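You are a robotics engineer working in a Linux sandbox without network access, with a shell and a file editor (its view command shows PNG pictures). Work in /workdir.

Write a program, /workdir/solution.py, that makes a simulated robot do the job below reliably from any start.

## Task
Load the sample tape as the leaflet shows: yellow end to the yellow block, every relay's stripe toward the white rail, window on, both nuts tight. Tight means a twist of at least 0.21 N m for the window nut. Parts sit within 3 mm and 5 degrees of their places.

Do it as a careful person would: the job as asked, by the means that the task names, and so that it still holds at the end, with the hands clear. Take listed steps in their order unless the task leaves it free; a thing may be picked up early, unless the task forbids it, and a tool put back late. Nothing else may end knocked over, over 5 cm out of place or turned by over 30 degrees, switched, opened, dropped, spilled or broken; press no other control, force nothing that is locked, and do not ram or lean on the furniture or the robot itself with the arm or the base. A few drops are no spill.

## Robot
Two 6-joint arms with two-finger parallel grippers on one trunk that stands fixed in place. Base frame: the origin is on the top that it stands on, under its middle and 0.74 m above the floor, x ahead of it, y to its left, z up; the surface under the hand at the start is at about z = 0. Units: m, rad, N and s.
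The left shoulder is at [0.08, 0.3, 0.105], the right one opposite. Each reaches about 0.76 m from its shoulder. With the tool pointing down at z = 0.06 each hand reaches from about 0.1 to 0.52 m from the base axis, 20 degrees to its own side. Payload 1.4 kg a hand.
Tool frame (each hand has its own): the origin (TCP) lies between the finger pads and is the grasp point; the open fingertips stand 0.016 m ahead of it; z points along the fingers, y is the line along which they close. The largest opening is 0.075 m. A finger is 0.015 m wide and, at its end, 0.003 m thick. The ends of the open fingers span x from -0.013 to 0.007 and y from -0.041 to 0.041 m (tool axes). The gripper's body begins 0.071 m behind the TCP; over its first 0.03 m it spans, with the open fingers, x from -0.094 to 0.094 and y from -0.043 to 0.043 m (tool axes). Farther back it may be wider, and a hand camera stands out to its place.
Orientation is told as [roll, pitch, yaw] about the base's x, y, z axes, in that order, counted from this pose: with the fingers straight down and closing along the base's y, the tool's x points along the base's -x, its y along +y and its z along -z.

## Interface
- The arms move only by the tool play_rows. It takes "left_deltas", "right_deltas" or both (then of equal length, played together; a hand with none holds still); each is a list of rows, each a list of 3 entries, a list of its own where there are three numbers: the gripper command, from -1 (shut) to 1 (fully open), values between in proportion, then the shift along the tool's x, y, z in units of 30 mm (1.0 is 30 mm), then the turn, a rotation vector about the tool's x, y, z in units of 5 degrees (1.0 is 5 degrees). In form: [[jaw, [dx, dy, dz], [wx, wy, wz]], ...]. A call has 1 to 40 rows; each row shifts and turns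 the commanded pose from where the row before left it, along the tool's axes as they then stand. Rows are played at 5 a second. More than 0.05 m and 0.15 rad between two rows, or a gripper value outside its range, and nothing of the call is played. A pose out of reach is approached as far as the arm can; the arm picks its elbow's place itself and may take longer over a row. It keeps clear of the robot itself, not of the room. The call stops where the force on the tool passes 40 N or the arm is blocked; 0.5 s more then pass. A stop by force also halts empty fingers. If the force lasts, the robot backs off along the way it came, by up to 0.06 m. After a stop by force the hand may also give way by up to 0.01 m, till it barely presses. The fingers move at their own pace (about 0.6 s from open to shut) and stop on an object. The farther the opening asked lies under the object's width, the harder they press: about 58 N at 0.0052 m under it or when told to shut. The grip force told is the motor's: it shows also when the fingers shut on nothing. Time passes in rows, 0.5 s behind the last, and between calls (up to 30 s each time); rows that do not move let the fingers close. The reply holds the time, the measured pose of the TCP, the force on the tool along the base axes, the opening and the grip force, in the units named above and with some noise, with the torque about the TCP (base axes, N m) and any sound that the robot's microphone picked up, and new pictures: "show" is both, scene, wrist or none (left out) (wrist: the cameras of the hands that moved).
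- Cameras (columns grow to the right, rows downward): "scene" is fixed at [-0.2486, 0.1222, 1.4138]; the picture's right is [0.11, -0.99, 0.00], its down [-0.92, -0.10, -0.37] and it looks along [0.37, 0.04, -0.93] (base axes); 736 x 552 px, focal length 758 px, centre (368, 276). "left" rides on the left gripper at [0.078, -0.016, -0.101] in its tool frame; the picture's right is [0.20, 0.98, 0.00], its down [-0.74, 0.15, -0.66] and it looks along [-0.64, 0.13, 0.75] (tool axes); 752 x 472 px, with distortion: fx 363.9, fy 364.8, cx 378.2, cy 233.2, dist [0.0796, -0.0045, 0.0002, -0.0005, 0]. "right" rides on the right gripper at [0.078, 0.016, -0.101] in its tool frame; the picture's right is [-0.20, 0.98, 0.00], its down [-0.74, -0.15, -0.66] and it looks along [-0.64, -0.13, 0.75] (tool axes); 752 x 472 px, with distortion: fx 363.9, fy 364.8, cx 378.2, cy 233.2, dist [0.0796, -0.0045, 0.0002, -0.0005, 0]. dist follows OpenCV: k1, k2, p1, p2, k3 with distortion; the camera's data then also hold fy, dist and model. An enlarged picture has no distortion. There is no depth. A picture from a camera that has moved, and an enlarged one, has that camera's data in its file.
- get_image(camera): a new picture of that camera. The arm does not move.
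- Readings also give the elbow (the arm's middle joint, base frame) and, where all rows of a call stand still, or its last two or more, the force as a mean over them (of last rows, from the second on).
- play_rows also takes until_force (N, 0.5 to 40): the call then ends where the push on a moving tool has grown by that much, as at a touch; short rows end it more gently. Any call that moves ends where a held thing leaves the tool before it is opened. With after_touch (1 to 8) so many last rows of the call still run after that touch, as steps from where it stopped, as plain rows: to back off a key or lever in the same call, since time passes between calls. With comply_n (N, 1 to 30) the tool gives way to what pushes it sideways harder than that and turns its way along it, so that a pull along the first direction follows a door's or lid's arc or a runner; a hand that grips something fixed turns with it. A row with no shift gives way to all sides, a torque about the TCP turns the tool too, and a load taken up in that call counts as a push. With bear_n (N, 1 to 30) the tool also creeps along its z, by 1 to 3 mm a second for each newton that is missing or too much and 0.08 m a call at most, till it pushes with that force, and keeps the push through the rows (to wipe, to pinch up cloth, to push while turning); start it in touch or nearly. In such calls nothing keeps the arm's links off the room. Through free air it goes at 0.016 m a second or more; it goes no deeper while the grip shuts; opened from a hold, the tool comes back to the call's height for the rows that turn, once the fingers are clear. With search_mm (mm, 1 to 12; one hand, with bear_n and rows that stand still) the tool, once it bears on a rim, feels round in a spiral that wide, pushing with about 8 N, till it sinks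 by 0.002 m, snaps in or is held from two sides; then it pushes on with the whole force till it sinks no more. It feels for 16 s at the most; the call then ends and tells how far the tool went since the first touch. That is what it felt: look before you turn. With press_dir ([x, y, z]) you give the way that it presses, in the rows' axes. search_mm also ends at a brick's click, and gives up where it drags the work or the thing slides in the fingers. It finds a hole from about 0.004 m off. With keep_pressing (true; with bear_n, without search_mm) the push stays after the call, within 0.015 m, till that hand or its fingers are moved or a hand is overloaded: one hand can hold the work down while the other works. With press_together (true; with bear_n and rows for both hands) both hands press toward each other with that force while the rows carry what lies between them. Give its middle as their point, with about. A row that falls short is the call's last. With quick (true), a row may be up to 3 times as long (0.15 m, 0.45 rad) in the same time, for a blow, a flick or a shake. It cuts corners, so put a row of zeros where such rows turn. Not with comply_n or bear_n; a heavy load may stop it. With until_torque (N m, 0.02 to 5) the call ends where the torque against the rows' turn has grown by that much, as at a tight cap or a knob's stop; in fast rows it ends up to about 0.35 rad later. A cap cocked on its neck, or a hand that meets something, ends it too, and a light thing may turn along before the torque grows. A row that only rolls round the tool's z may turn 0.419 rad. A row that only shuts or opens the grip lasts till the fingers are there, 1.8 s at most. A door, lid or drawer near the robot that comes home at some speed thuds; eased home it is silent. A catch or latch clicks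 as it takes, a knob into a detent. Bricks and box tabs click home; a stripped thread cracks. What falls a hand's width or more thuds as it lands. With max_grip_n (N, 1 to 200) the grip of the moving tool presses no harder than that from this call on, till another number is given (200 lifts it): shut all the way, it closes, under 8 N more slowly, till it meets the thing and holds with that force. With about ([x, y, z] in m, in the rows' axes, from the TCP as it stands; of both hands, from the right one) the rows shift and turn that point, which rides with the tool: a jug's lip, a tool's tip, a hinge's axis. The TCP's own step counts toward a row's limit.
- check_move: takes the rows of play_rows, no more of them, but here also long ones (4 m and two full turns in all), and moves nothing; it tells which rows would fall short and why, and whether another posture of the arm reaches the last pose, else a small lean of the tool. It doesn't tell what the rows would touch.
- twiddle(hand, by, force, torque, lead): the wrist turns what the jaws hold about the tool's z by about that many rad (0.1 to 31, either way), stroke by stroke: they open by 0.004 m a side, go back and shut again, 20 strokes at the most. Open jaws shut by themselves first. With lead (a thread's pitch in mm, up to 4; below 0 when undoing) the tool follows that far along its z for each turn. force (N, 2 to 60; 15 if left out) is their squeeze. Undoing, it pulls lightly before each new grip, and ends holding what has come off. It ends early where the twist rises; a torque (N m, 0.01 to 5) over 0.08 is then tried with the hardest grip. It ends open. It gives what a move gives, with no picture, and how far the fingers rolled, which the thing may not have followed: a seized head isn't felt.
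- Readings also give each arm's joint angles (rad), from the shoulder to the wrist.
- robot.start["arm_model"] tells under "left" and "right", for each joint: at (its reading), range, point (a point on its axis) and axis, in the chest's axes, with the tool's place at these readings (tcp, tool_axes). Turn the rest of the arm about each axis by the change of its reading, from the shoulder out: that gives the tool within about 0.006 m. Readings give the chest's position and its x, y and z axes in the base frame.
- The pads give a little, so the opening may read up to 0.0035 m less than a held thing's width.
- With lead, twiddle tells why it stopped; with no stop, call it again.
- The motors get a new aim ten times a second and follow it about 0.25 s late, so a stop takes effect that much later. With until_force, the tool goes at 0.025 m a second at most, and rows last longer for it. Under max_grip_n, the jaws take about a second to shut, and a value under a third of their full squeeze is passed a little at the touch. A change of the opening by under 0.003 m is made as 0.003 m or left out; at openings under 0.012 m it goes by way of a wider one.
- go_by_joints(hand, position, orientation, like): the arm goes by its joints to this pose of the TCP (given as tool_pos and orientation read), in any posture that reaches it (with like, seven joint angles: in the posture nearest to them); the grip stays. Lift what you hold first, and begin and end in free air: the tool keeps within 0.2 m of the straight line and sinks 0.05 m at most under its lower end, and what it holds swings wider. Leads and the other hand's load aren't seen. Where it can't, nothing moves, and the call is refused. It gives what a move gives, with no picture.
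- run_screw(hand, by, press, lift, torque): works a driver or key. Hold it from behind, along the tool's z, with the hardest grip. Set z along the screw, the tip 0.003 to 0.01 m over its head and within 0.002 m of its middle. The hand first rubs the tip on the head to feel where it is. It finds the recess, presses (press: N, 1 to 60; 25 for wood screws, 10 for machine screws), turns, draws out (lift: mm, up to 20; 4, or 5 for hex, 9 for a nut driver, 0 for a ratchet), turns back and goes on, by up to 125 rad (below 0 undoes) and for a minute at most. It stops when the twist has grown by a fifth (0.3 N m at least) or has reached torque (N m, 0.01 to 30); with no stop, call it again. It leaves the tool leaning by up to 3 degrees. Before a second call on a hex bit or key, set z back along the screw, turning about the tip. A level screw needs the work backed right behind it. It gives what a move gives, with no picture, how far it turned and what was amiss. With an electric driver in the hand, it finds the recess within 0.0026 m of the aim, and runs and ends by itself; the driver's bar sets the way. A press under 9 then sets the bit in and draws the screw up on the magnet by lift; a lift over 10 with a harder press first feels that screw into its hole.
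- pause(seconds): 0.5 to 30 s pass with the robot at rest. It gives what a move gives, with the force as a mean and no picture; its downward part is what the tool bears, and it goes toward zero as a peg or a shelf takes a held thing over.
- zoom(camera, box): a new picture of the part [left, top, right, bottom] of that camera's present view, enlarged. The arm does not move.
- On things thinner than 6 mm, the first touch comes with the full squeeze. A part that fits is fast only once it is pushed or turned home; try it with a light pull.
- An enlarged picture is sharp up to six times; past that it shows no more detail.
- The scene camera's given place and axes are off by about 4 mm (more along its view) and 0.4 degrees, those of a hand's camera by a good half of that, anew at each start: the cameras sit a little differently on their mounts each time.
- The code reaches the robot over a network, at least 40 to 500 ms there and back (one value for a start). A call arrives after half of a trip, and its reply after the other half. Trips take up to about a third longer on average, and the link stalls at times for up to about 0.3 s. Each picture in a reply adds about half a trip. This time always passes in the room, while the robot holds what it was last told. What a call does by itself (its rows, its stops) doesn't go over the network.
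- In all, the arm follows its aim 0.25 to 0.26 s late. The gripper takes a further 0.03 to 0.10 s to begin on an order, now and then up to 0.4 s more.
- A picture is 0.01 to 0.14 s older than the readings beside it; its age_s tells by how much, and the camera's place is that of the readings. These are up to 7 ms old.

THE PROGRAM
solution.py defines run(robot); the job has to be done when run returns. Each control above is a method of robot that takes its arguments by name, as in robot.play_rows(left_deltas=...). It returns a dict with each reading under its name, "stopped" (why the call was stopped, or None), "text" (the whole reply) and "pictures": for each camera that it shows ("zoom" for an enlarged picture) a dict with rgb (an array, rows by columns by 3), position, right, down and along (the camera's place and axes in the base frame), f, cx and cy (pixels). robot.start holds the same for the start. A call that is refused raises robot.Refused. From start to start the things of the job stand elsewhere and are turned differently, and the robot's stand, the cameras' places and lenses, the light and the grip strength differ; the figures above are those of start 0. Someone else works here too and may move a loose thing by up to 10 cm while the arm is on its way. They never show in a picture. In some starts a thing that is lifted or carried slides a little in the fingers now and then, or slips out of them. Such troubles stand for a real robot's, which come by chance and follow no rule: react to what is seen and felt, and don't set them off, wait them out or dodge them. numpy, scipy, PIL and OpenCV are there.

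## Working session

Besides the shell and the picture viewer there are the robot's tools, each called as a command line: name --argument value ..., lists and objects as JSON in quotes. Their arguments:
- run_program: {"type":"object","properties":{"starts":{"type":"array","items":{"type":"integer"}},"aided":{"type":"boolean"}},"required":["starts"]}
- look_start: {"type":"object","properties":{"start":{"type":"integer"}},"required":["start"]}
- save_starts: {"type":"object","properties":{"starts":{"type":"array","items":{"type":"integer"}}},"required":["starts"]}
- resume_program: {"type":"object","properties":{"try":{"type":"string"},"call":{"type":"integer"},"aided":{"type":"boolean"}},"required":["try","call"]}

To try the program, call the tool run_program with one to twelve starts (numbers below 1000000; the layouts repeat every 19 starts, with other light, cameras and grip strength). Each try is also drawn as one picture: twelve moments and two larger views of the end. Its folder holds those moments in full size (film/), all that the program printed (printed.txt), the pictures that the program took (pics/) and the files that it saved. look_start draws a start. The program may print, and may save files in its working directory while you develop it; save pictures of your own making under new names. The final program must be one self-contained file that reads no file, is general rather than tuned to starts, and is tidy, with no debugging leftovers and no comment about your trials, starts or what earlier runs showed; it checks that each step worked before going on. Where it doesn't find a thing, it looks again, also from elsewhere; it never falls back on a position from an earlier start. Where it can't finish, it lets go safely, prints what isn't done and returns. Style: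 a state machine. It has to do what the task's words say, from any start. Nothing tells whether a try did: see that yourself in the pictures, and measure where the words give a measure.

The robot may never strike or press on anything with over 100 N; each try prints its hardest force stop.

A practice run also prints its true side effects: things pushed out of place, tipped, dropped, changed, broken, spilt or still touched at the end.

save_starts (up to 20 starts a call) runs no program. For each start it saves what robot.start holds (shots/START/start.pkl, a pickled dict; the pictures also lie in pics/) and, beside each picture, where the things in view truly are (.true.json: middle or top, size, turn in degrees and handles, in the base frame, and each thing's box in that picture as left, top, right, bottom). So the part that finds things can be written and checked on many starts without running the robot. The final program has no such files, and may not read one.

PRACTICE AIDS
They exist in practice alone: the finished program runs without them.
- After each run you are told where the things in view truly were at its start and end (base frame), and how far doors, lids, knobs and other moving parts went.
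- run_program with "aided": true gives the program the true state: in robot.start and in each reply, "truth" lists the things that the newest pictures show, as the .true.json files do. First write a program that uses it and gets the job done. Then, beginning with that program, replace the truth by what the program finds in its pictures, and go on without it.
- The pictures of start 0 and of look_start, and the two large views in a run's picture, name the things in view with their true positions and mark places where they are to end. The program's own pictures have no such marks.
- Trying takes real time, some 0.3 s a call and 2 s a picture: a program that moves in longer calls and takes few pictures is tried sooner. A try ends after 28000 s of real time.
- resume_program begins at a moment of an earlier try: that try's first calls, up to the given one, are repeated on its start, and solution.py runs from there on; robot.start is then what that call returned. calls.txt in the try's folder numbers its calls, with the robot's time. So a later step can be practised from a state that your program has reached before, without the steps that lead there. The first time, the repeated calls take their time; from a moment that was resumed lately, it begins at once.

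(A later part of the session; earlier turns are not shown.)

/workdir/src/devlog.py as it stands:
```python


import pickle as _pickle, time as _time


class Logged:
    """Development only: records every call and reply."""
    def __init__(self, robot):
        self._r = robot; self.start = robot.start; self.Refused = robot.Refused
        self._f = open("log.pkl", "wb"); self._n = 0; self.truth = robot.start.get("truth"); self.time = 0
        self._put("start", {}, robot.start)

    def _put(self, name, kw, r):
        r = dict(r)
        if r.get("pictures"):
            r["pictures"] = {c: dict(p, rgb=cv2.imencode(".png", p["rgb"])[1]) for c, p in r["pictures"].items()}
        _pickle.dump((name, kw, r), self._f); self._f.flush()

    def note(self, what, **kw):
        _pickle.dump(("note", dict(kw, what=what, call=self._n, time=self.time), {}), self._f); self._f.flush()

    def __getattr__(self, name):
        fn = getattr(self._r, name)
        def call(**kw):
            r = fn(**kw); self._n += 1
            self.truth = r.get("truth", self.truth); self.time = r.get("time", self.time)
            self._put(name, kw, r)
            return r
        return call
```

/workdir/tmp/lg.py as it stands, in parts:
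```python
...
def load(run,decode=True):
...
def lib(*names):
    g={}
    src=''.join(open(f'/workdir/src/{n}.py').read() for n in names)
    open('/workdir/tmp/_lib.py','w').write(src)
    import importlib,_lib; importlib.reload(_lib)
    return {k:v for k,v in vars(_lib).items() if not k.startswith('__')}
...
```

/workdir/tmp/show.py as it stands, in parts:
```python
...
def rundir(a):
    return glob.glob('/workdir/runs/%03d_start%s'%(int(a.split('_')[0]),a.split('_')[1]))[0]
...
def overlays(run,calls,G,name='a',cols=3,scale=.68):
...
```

run_program --starts '[0,10,12,2]' --aided true

```text
start 0: the program ran to its end; ended at 178 s after 95 calls; force stops 0; side effects: w relay0 is still touched; picture: runs/013_start0/film.png
truly, at the start (base frame, m): tape jig middle [0.289, 0.244, 0.029], turned -88.0 degrees; carrier strip middle [0.194, 0.507, 0.017], turned -171.0 degrees; relay middle [0.452, 0.246, 0.009], turned 6.0 degrees; relay middle [0.462, 0.1, 0.009], turned 103.0 degrees; relay middle [0.409, -0.258, 0.009], turned -9.0 degrees; relay middle [0.297, -0.176, 0.017], turned -4.0 degrees; relay middle [0.224, 0.07, 0.014], turned -2.0 degrees; relay middle [0.363, -0.042, 0.017], turned -94.0 degrees; relay middle [0.365, -0.108, 0.017], turned -166.0 degrees; relay middle [0.471, -0.015, 0.017], turned 173.0 degrees; jig window middle [0.261, 0.612, 0.021], turned 7.0 degrees; window nut middle [0.464, 0.193, 0.009], turned 117.0 degrees; window nut middle [0.291, -0.296, 0.009], turned -154.0 degrees; leaflet middle [0.607, 0.222, 0.133], turned -91.0 degrees; relay kit board middle [0.354, -0.075, 0.004], turned -88.0 degrees; window kit board middle [0.351, 0.543, 0.004], turned -88.0 degrees
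truly, at the end (base frame, m): tape jig middle [0.289, 0.244, 0.029], turned -88.0 degrees; carrier strip middle [0.289, 0.245, 0.027], turned -88.0 degrees; relay middle [0.341, 0.329, 0.063], turned -88.0 degrees; relay middle [0.462, 0.1, 0.009], turned 103.0 degrees; relay middle [0.409, -0.258, 0.009], turned -9.0 degrees; relay middle [0.297, -0.176, 0.017], turned -4.0 degrees; relay middle [0.224, 0.07, 0.014], turned -2.0 degrees; relay middle [0.363, -0.042, 0.017], turned -94.0 degrees; relay middle [0.365, -0.108, 0.017], turned -166.0 degrees; relay middle [0.471, -0.015, 0.017], turned 173.0 degrees; jig window middle [0.261, 0.612, 0.021], turned 7.0 degrees; window nut middle [0.464, 0.193, 0.009], turned 117.0 degrees; window nut middle [0.291, -0.296, 0.009], turned -154.0 degrees; window kit board middle [0.351, 0.543, 0.004], turned -88.0 degrees; leaflet middle [0.607, 0.222, 0.133], turned -91.0 degrees; relay kit board middle [0.354, -0.075, 0.004], turned -88.0 degrees
TROUBLE the relay is not seen in the fingers

start 10: the program ran to its end; ended at 374 s after 220 calls; force stops 0; side effects: w relay2 is still touched; picture: runs/013_start10/film.png
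truly, at the start (base frame, m): tape jig middle [0.262, -0.129, 0.029], turned -91.0 degrees; carrier strip middle [0.155, 0.073, 0.017], turned 171.0 degrees; relay middle [0.397, -0.266, 0.009], turned -97.0 degrees; relay middle [0.327, -0.548, 0.017], turned -135.0 degrees; relay middle [0.432, -0.336, 0.008], turned -109.0 degrees; relay middle [0.225, -0.531, 0.017], turned -4.0 degrees; relay middle [0.402, -0.133, 0.009], turned -89.0 degrees; relay middle [0.291, -0.397, 0.017], turned -94.0 degrees; relay middle [0.293, -0.463, 0.017], turned -166.0 degrees; relay middle [0.168, -0.62, 0.009], turned -78.0 degrees; jig window middle [0.388, 0.26, 0.021], turned -91.0 degrees; window nut middle [0.072, -0.588, 0.009], turned 87.0 degrees; window nut middle [0.142, -0.426, 0.01], turned -147.0 degrees; anti-static t-shirt middle [0.552, 0.323, 0.044], its own corners (two of the hem, then the upper outer ends) [[0.458, 0.314, 0.004], [0.563, 0.342, 0.002], [0.471, 0.193, 0.012], [0.482, 0.382, 0.001]], the middle of its top edge [0.662, 0.29, 0.005], 12% lying open; window kit board middle [0.304, 0.178, 0.004], turned -90.0 degrees; relay kit board middle [0.282, -0.43, 0.004], turned -88.0 degrees
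truly, at the end (base frame, m): tape jig middle [0.262, -0.129, 0.029], turned -91.0 degrees; carrier strip middle [0.261, -0.128, 0.027], turned -91.0 degrees; relay middle [0.261, -0.117, 0.027], turned -91.0 degrees; relay middle [0.327, -0.548, 0.017], turned -135.0 degrees; relay middle [0.163, -0.062, 0.035], turned -119.0 degrees; relay middle [0.225, -0.531, 0.017], turned -4.0 degrees; relay middle [0.262, -0.044, 0.027], turned -91.0 degrees; relay middle [0.291, -0.397, 0.017], turned -94.0 degrees; relay middle [0.293, -0.463, 0.017], turned -166.0 degrees; relay middle [0.168, -0.62, 0.009], turned -78.0 degrees; jig window middle [0.388, 0.26, 0.021], turned -91.0 degrees; window nut middle [0.072, -0.588, 0.009], turned 87.0 degrees; window nut middle [0.142, -0.426, 0.01], turned -147.0 degrees; window kit board middle [0.304, 0.178, 0.004], turned -90.0 degrees; anti-static t-shirt middle [0.552, 0.323, 0.044], its own corners (two of the hem, then the upper outer ends) [[0.458, 0.314, 0.004], [0.563, 0.342, 0.002], [0.471, 0.193, 0.012], [0.482, 0.382, 0.001]], the middle of its top edge [0.662, 0.29, 0.005], 12% lying open; shielding bag middle [0.36, 0.67, 0.065]
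truly, parts that move: heat sealer arm turns from 0 (shut) to 22 (open) degrees: -0 at the start, -0 to -0 on the way, -0 at the end
TROUBLE the relay is not seen in the fingers

start 12: the program ran to its end; ended at 194 s after 113 calls; force stops 0; side effects: w relay0 is still touched; picture: runs/013_start12/film.png
truly, at the start (base frame, m): tape jig middle [0.319, 0.144, 0.029], turned -91.0 degrees; carrier strip middle [0.239, 0.466, 0.019], turned -13.0 degrees; relay middle [0.199, 0.018, 0.009], turned 146.0 degrees; relay middle [0.238, -0.133, 0.017], turned -53.0 degrees; relay middle [0.412, -0.315, 0.017], turned -164.0 degrees; relay middle [0.285, -0.279, 0.017], turned -6.0 degrees; relay middle [0.421, 0.016, 0.009], turned 169.0 degrees; relay middle [0.355, -0.147, 0.017], turned -96.0 degrees; relay middle [0.355, -0.213, 0.017], turned -168.0 degrees; relay middle [0.623, -0.185, 0.009], turned 149.0 degrees; jig window middle [0.434, 0.331, 0.021], turned -85.0 degrees; window nut middle [0.532, -0.169, 0.009], turned -69.0 degrees; window nut middle [0.178, -0.149, 0.009], turned -4.0 degrees; relay kit board middle [0.345, -0.18, 0.004], turned -90.0 degrees; window kit board middle [0.346, 0.448, 0.004], turned -90.0 degrees; leaflet middle [0.598, 0.165, 0.133], turned -87.0 degrees
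truly, at the end (base frame, m): tape jig middle [0.319, 0.144, 0.029], turned -91.0 degrees; carrier strip middle [0.319, 0.143, 0.027], turned -91.0 degrees; relay middle [0.371, 0.224, 0.065], turned -92.0 degrees; relay middle [0.238, -0.133, 0.017], turned -53.0 degrees; relay middle [0.412, -0.315, 0.017], turned -164.0 degrees; relay middle [0.285, -0.279, 0.017], turned -6.0 degrees; relay middle [0.421, 0.016, 0.009], turned 169.0 degrees; relay middle [0.355, -0.147, 0.017], turned -96.0 degrees; relay middle [0.355, -0.213, 0.017], turned -168.0 degrees; relay middle [0.623, -0.185, 0.009], turned 149.0 degrees; jig window middle [0.434, 0.331, 0.021], turned -85.0 degrees; window nut middle [0.178, -0.149, 0.009], turned -4.0 degrees; leaflet middle [0.598, 0.165, 0.133], turned -87.0 degrees; window kit board middle [0.346, 0.448, 0.004], turned -90.0 degrees; relay kit board middle [0.345, -0.18, 0.004], turned -90.0 degrees; anti-static t-shirt middle [0.602, 0.573, 0.044], its own corners (two of the hem, then the upper outer ends) [[0.508, 0.564, 0.004], [0.613, 0.592, 0.002], [0.521, 0.443, 0.012], [0.532, 0.632, 0.001]], the middle of its top edge [0.712, 0.54, 0.005], 12% lying open
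TROUBLE the relay is not seen in the fingers

start 2: the program ran to its end; ended at 399 s after 214 calls; force stops 0; side effects: w relay4 is still touched; picture: runs/013_start2/film.png
truly, at the start (base frame, m): tape jig middle [0.29, 0.13, 0.029], turned -90.0 degrees; carrier strip middle [0.173, 0.416, 0.011], turned -81.0 degrees; relay middle [0.205, 0.115, 0.009], turned 68.0 degrees; relay middle [0.553, -0.238, 0.009], turned -26.0 degrees; relay middle [0.192, -0.248, 0.008], turned 40.0 degrees; relay middle [0.285, -0.279, 0.017], turned -6.0 degrees; relay middle [0.21, -0.018, 0.008], turned 85.0 degrees; relay middle [0.355, -0.147, 0.017], turned -96.0 degrees; relay middle [0.355, -0.213, 0.017], turned -168.0 degrees; relay middle [0.407, -0.305, 0.017], turned -134.0 degrees; jig window middle [0.389, 0.445, 0.021], turned -87.0 degrees; window nut middle [0.14, -0.135, 0.009], turned -60.0 degrees; window nut middle [0.297, -0.156, 0.017], turned -46.0 degrees; relay kit board middle [0.345, -0.18, 0.004], turned -90.0 degrees; window kit board middle [0.324, 0.465, 0.004], turned -77.0 degrees; leaflet middle [0.596, 0.118, 0.133], turned -90.0 degrees
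truly, at the end (base frame, m): tape jig middle [0.29, 0.13, 0.029], turned -90.0 degrees; carrier strip middle [0.29, 0.127, 0.027], turned -90.0 degrees; relay middle [0.289, 0.211, 0.027], turned -90.0 degrees; relay middle [0.553, -0.238, 0.009], turned -26.0 degrees; relay middle [0.192, -0.248, 0.008], turned 40.0 degrees; relay middle [0.285, -0.279, 0.017], turned -6.0 degrees; relay middle [0.339, 0.14, 0.068], turned -91.0 degrees; relay middle [0.355, -0.147, 0.017], turned -96.0 degrees; relay middle [0.355, -0.213, 0.017], turned -168.0 degrees; relay middle [0.407, -0.305, 0.017], turned -134.0 degrees; jig window middle [0.389, 0.445, 0.021], turned -87.0 degrees; window nut middle [0.14, -0.135, 0.009], turned -60.0 degrees; window nut middle [0.256, -0.202, 0.017], turned -46.0 degrees; leaflet middle [0.596, 0.118, 0.133], turned -90.0 degrees; relay kit board middle [0.345, -0.18, 0.004], turned -90.0 degrees; window kit board middle [0.324, 0.465, 0.004], turned -77.0 degrees
TROUBLE the relay is not seen in the fingers
```

```bash
cd /workdir/tmp; cut_() { sed 's/score=//; s/ held off/ H/' | cut -c1-125; }; for s in 0 12; do echo == $s; python show.py 13_$s 54 | cut_ | tail -11; done; echo == 2; python show.py 13_2 60 | cut_ | grep -v -e ' site ' -e '^[0-9]* [0-9]*s  [a-z_]*$'; python - <<'E'
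from show import *
G=lib('kin','vis','parts','hand','rec'); ims=[]
for run,c in(('13_0',(94,95)),('13_12',(112,113)),('13_10',(217,220)),('13_2',(212,214))):
    L=load(rundir(run)); n=0; idx=[]
    for nm,kw,r in L:
        if nm not in('note','start'):
            n+=1
            if nm=='zoom': idx.append(n)
    overlays(rundir(run),lambda n:n in idx[-3:],G,'t',3,.68); ims.append(cv2.imread('t.png'))
cv2.imwrite('a.png',np.vstack(ims))
E
```

```text
== 0
82 160s  inspect
84 162s  relay (449 244 9 y5 t0) 0.80 inspect
84 162s  approach
84 162s plan left choice=(0, 1, 0) cost=0.44 rest=None
86 166s  relay (451 244 10 y5 t1) 0.76 approach
86 166s  grasp
91 172s closed opening=15.4 width=15.0 force=16.20 off[-0.2 0.9 -0.5|-0.8 0.0 0.1]
93 173s  relay (449 245 29 y5 t2) 0.44 H[-0.8 -0.3 -2.4|-0.6 -0.2 0.0]
93 173s  bring
95 178s  relay (338 329 66 y-89 t1) 0.31 H[-0.2 -0.3 -3.4|-0.6 0.6 -0.2]
95 178s trouble the relay is not seen in the fingers
== 12
97 173s  inspect
99 176s  relay (205 21 11 y146 t1) 0.78 inspect
99 176s  approach
99 176s plan left choice=(0, 1, 0) cost=0.37 rest=None
101 179s  relay (205 21 11 y146 t0) 0.77 approach
101 179s  grasp
109 187s closed opening=15.4 width=15.0 force=16.20 off[0.7 -0.1 0.7|0.0 0.6 -0.1]
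111 189s  relay (206 22 42 y146 t1) 0.78 H[1.3 -0.2 1.5|0.1 0.3 -0.1]
111 189s  bring
113 194s  relay (376 228 66 y-92 t0) 0.31 H[1.5 -0.2 1.2|0.3 1.1 -0.1]
113 194s trouble the relay is not seen in the fingers
== 2
63 172s closed opening=43.6 width=44.0 force=10.20 off[-0.0 -0.4 -1.0|0.5 0.7 -0.3]
65 173s  strip (165 411 30 y-81 t1) 0.84 H[-0.4 0.1 -2.0|0.4 0.5 0.0]
67 178s  strip (352 129 56 y-91 t1) 0.88 H[-0.4 0.1 -2.0|0.6 0.4 0.1]
68 178s  jig (281 130 -1 y-90 t0) 0.72 wide
71 183s  strip (280 130 44 y-91 t1) 0.88 H[-0.4 0.1 -1.9|0.7 0.3 0.1]
71 183s miss off[-0.1 0.2 28.8|-0.3 0.6 -0.2] lead[-0.4 -0.9 0.0|0.0 0.0 0.0]
76 188s  strip (279 129 37 y-90 t0) 0.87 H[-0.4 0.1 -2.0|0.8 0.3 0.1]
76 188s miss off[1.3 -1.7 21.9|-0.2 -0.2 -0.1] lead[-0.7 0.2 0.7|-0.5 -0.2 0.1]
81 192s  strip (280 130 38 y-90 t0) 0.88 H[-0.4 0.1 -1.9|0.8 0.3 0.2]
81 192s miss off[0.3 -0.5 23.0|-0.1 -0.1 -0.0] lead[2.4 -0.1 3.7|-0.1 -1.0 0.1]
83 195s  strip (284 128 34 y-90 t2) 0.80 H[-0.3 0.2 -1.9|0.7 -0.5 0.1]
83 195s miss off[1.7 4.2 18.9|1.1 0.2 -0.1] lead[2.4 -0.1 -3.0|-0.1 -1.0 0.1]
86 198s  strip (284 130 41 y-90 t1) 0.77 H[-0.3 0.1 -2.0|0.6 -0.3 0.1]
86 198s miss off[-0.3 4.1 25.2|1.0 -0.1 0.1] lead[2.4 -0.1 -3.0|-0.1 -1.0 0.1]
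91 203s  strip (278 131 37 y-90 t0) 0.88 H[-0.3 0.1 -1.9|0.7 -0.4 0.1]
91 203s miss off[-0.6 -1.8 21.4|-0.1 0.3 0.1] lead[-2.8 -0.3 -1.6|-0.0 0.8 0.1]
96 208s  strip (279 129 38 y-91 t0) 0.87 H[-0.3 0.1 -1.9|0.8 -0.4 0.2]
96 208s miss off[0.5 -0.3 22.4|-0.1 -0.1 -0.3] lead[2.0 -2.0 1.7|-0.4 -0.5 -0.2]
98 210s  strip (285 127 34 y-90 t2) 0.78 H[-0.2 0.1 -1.9|0.7 -1.2 0.1]
98 210s miss off[2.9 5.8 19.0|1.2 0.1 -0.1] lead[2.0 -2.0 -3.0|-0.4 -0.5 -0.2]
101 213s  strip (283 128 38 y-90 t1) 0.77 H[-0.2 0.1 -1.9|0.5 -1.2 0.0]
101 213s miss off[2.7 2.7 23.1|0.1 0.1 -0.1] lead[2.0 -2.0 -3.0|-0.4 -0.5 -0.2]
106 218s  strip (280 131 38 y-90 t0) 0.84 H[-0.2 0.1 -1.9|0.6 -1.2 0.1]
106 218s miss off[-0.5 0.1 22.4|0.0 0.0 0.2] lead[-2.6 0.9 1.2|-0.4 -0.2 -0.3]
108 220s  strip (279 129 31 y-90 t1) 0.83 H[-0.1 0.1 -2.1|0.4 -1.8 0.2]
108 220s miss off[1.2 -0.7 16.0|0.2 -0.2 0.0] lead[-2.6 0.9 -3.0|-0.4 -0.2 -0.3]
110 222s  strip (280 129 16 y-90 t1) 0.76 H[-0.1 0.1 -2.1|0.3 -1.9 0.1]
110 222s miss off[0.7 0.2 0.7|0.7 -0.4 0.1] lead[-2.6 0.9 -3.0|-0.4 -0.2 -0.3]
112 226s after 
115 230s  relay (195 116 10 y67 t1) 0.80 inspect
115 230s plan left choice=(0, 2, 0) cost=0.44 rest=None
117 236s  relay (195 116 10 y67 t0) 0.81 approach
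122 244s closed opening=23.4 width=24.0 force=18.60 off[0.6 0.6 -0.2|0.5 0.3 0.1]
124 246s  relay (193 120 38 y67 t1) 0.89 H[1.1 -0.1 -2.0|0.4 -0.5 0.0]
126 255s  relay (234 216 60 y-90 t0) 0.57 H[0.0 -0.2 -0.4|-0.1 0.0 -0.0]
127 255s  jig (280 130 -0 y-90 t1) 0.74 wide
127 255s  strip (280 128 16 y-90 t1) 0.81 pockets off[1.2 0.1 16.0|-0.0 -0.0 0.0]
130 259s  relay (280 212 53 y-90 t0) 0.55 H[0.6 -0.2 -1.2|0.2 -0.0 -0.0]
130 259s  strip (281 129 16 y-90 t1) 0.68 pockets off[0.9 0.2 16.0|-0.0 -0.0 0.1]
130 259s miss off[0.5 -0.8 27.9|-0.6 0.2 0.2] lead[4.0 0.7 0.0|0.0 0.0 0.0]
135 264s  relay (280 213 48 y-91 t1) 0.55 H[1.1 -0.2 -2.0|0.4 -0.2 0.1]
135 264s  strip (280 128 16 y-90 t1) 0.76 pockets off[1.1 0.2 16.0|-0.0 -0.0 0.1]
135 264s miss off[-0.8 0.1 22.4|-0.3 0.4 -0.4] lead[-1.0 -0.4 -0.1|0.0 0.0 0.0]
140 269s  relay (280 212 48 y-91 t0) 0.57 H[0.6 -0.2 -1.3|0.3 -0.0 0.1]
140 269s  strip (280 128 16 y-90 t1) 0.79 pockets off[1.1 0.1 15.9|-0.0 -0.0 0.1]
140 269s miss off[-0.8 0.3 22.4|-0.4 0.2 -0.3] lead[-2.2 -0.6 -0.1|0.0 0.0 0.0]
145 274s  relay (280 211 50 y-90 t1) 0.53 H[1.7 -0.3 -2.9|0.3 -0.5 0.2]
145 274s  strip (280 129 16 y-90 t1) 0.75 pockets off[1.0 0.3 15.9|-0.0 -0.0 0.1]
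145 274s miss off[2.3 -0.7 24.8|-0.3 0.6 -0.1] lead[-1.2 1.6 1.3|0.0 0.0 0.0]
149 278s  relay (280 213 49 y-90 t1) 0.55 H[1.1 -0.3 -2.0|0.1 -0.3 0.1]
149 278s  strip (280 128 16 y-90 t1) 0.76 pockets off[1.1 0.3 15.9|-0.0 -0.0 0.1]
149 278s miss off[-1.6 0.1 24.0|-0.4 0.3 0.0] lead[-2.0 0.5 1.3|0.0 0.0 0.0]
153 282s  relay (280 212 49 y-90 t1) 0.53 H[1.1 -0.3 -2.0|0.2 -0.2 0.1]
153 282s  strip (280 127 16 y-90 t1) 0.74 pockets off[1.1 0.3 15.9|-0.0 -0.0 0.1]
153 282s miss off[-0.1 -0.5 23.9|-0.2 0.2 -0.1] lead[-2.0 -0.8 1.3|0.0 0.0 0.0]
155 284s  relay (280 212 39 y-91 t7) 0.49 H[2.5 -0.3 -1.7|-0.0 -7.2 0.1]
155 284s  strip (280 128 16 y-90 t1) 0.82 pockets off[0.9 0.3 15.9|-0.0 -0.0 0.2]
155 284s miss off[-0.4 -0.0 13.8|-0.0 7.2 -0.3] lead[-2.0 -0.8 -3.0|0.0 0.0 0.0]
157 287s  relay (280 214 34 y-90 t5) 0.46 H[0.9 0.1 1.5|0.3 -12.0 0.1]
157 287s  strip (281 129 16 y-90 t1) 0.42 pockets off[0.6 0.8 15.9|-0.0 -0.0 0.2]
157 287s miss off[-1.0 -1.0 9.2|0.4 5.3 -0.2] lead[-2.0 -0.8 -3.0|0.0 0.0 0.0]
159 290s after 
162 294s  relay (199 -17 7 y116 t90) 0.81 inspect
162 294s plan right choice=(1, 2, 18) cost=4.78 rest(210 -120 8 y-60 t90)
165 307s  relay (198 -19 10 y29 t90) 0.75 approach
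170 315s closed opening=23.4 width=24.0 force=17.40 off[0.4 -0.1 -0.1|-0.1 0.7 -0.1]
172 316s  relay (197 -25 37 y82 t108) 0.59 H[-1.7 0.4 -2.4|-0.1 17.7 0.2]
181 330s  relay (211 -121 22 y84 t93) 0.76 inspect
181 330s plan left choice=(0, 0, 3) cost=3.09 rest(130 120 11 y180 t15)
184 346s  relay (209 -113 15 y-41 t90) 0.82 approach
192 358s closed opening=23.0 width=24.0 force=19.80 off[1.5 0.7 -0.9|-0.2 -0.4 0.2]
194 359s  relay (212 -114 42 y-74 t89) 0.80 H[1.3 -0.0 -0.1|-0.6 -0.4 -0.1]
202 377s  relay (131 119 10 y-180 t0) 0.74 inspect
202 377s plan left choice=(0, 1, 0) cost=0.33 rest=None
204 383s  relay (129 118 10 y-180 t1) 0.79 approach
210 392s closed opening=15.5 width=15.0 force=18.50 off[-0.1 -0.2 -0.7|0.2 0.2 -0.1]
212 393s  relay (127 121 37 y-180 t0) 0.67 H[-0.5 -0.0 -1.4|0.2 -0.1 -0.1]
214 398s  relay (329 140 68 y-91 t1) 0.34 H[-0.4 -0.2 -1.7|0.3 0.5 0.3]
214 398s trouble the relay is not seen in the fingers
```

View /workdir/tmp/a.png

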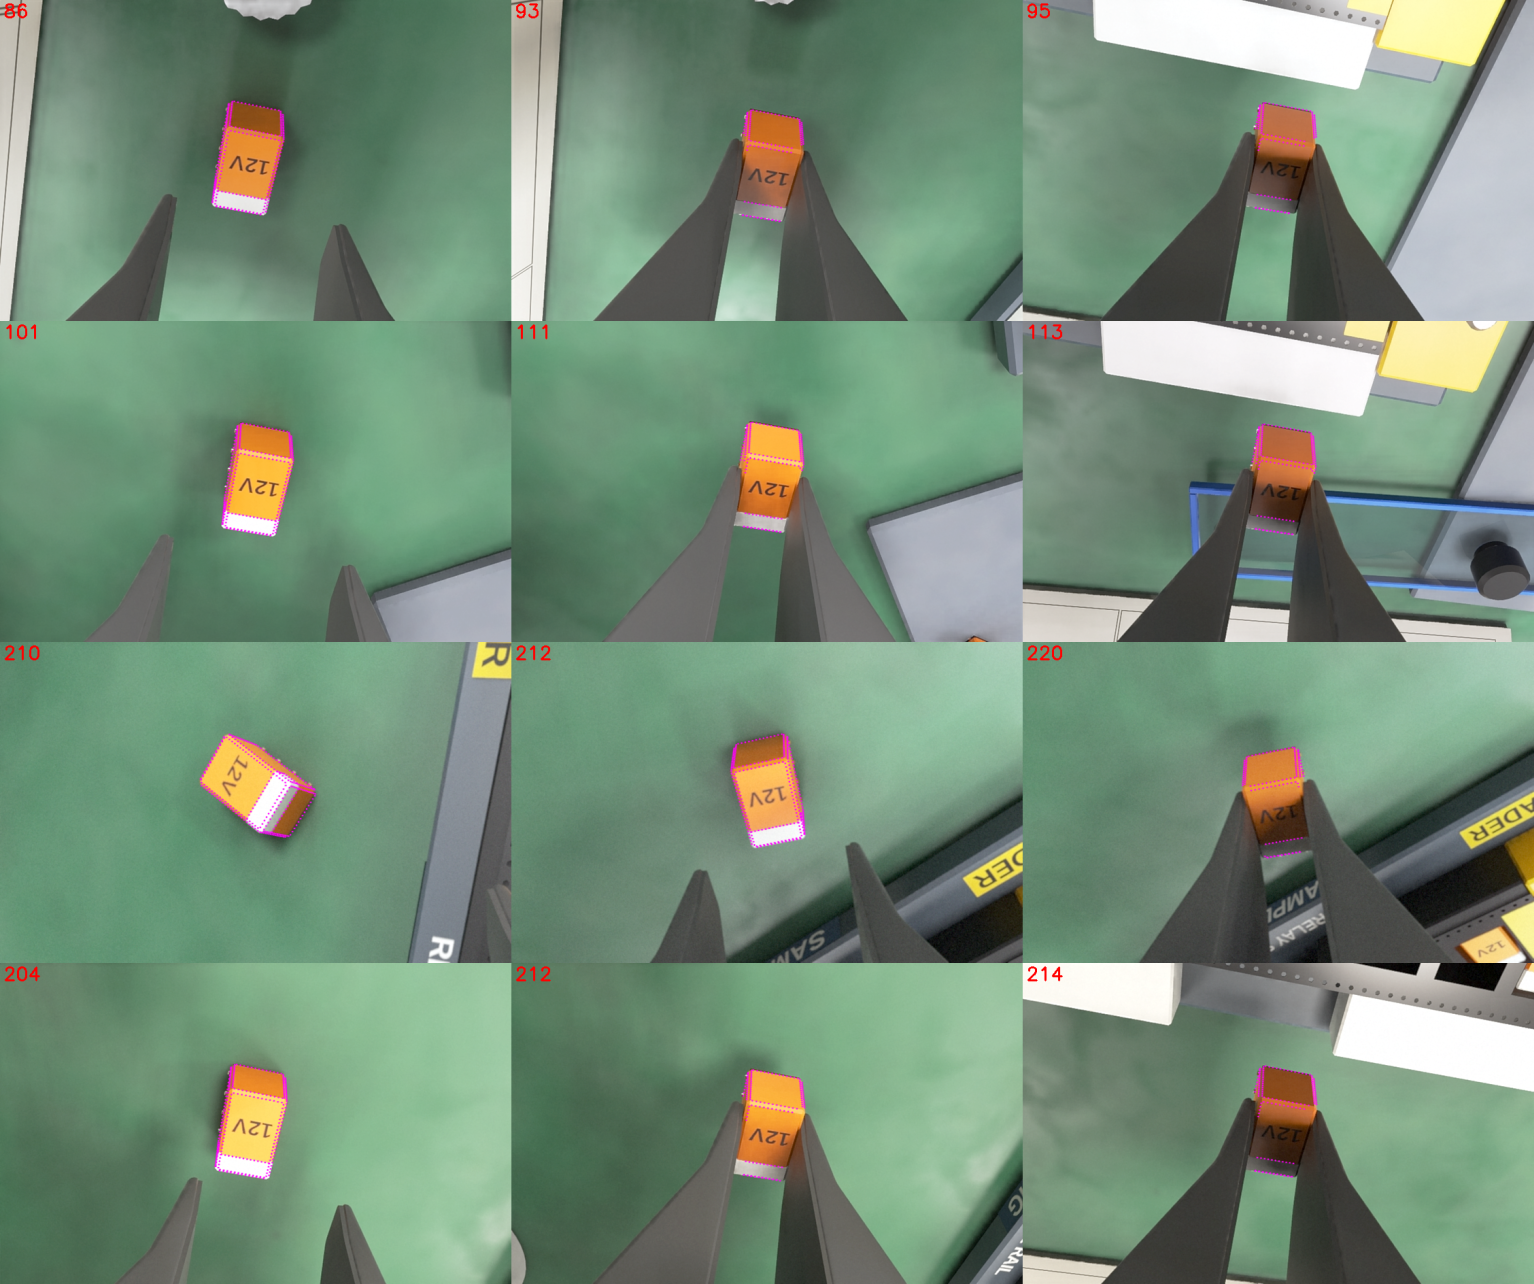

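```bash
cd /workdir && wc -l src/*.py && cat build.sh && ls runs | tail -20
```

```text
  269 src/arm.py
   62 src/dev.py
   29 src/devlog.py
   31 src/exp1.py
   35 src/exp2.py
   29 src/exp3.py
   40 src/exp4.py
   36 src/exp5.py
   72 src/exp6.py
   42 src/exp_arm.py
   52 src/hand.py
  208 src/job.py
  145 src/kin.py
  134 src/parts.py
   94 src/plan.py
  100 src/rec.py
  276 src/vis.py
    5 src/x1.py
 1659 total
#!/bin/bash
cd /workdir/src; cat kin.py vis.py parts.py hand.py rec.py arm.py plan.py $(ls hunt.py 2>/dev/null) job.py devlog.py dev.py "$@" > ../solution.py; python -m pyflakes ../solution.py 2>/dev/null; python -c "import ast;ast.parse(open('../solution.py').read())"
007_start6
008_start12
009_start12
010_start0
010_start10
010_start12
010_start15
010_start3
010_start5
011_start0
011_start10
011_start12
012_start0
012_start10
012_start12
012_start2
013_start0
013_start10
013_start12
013_start2
```

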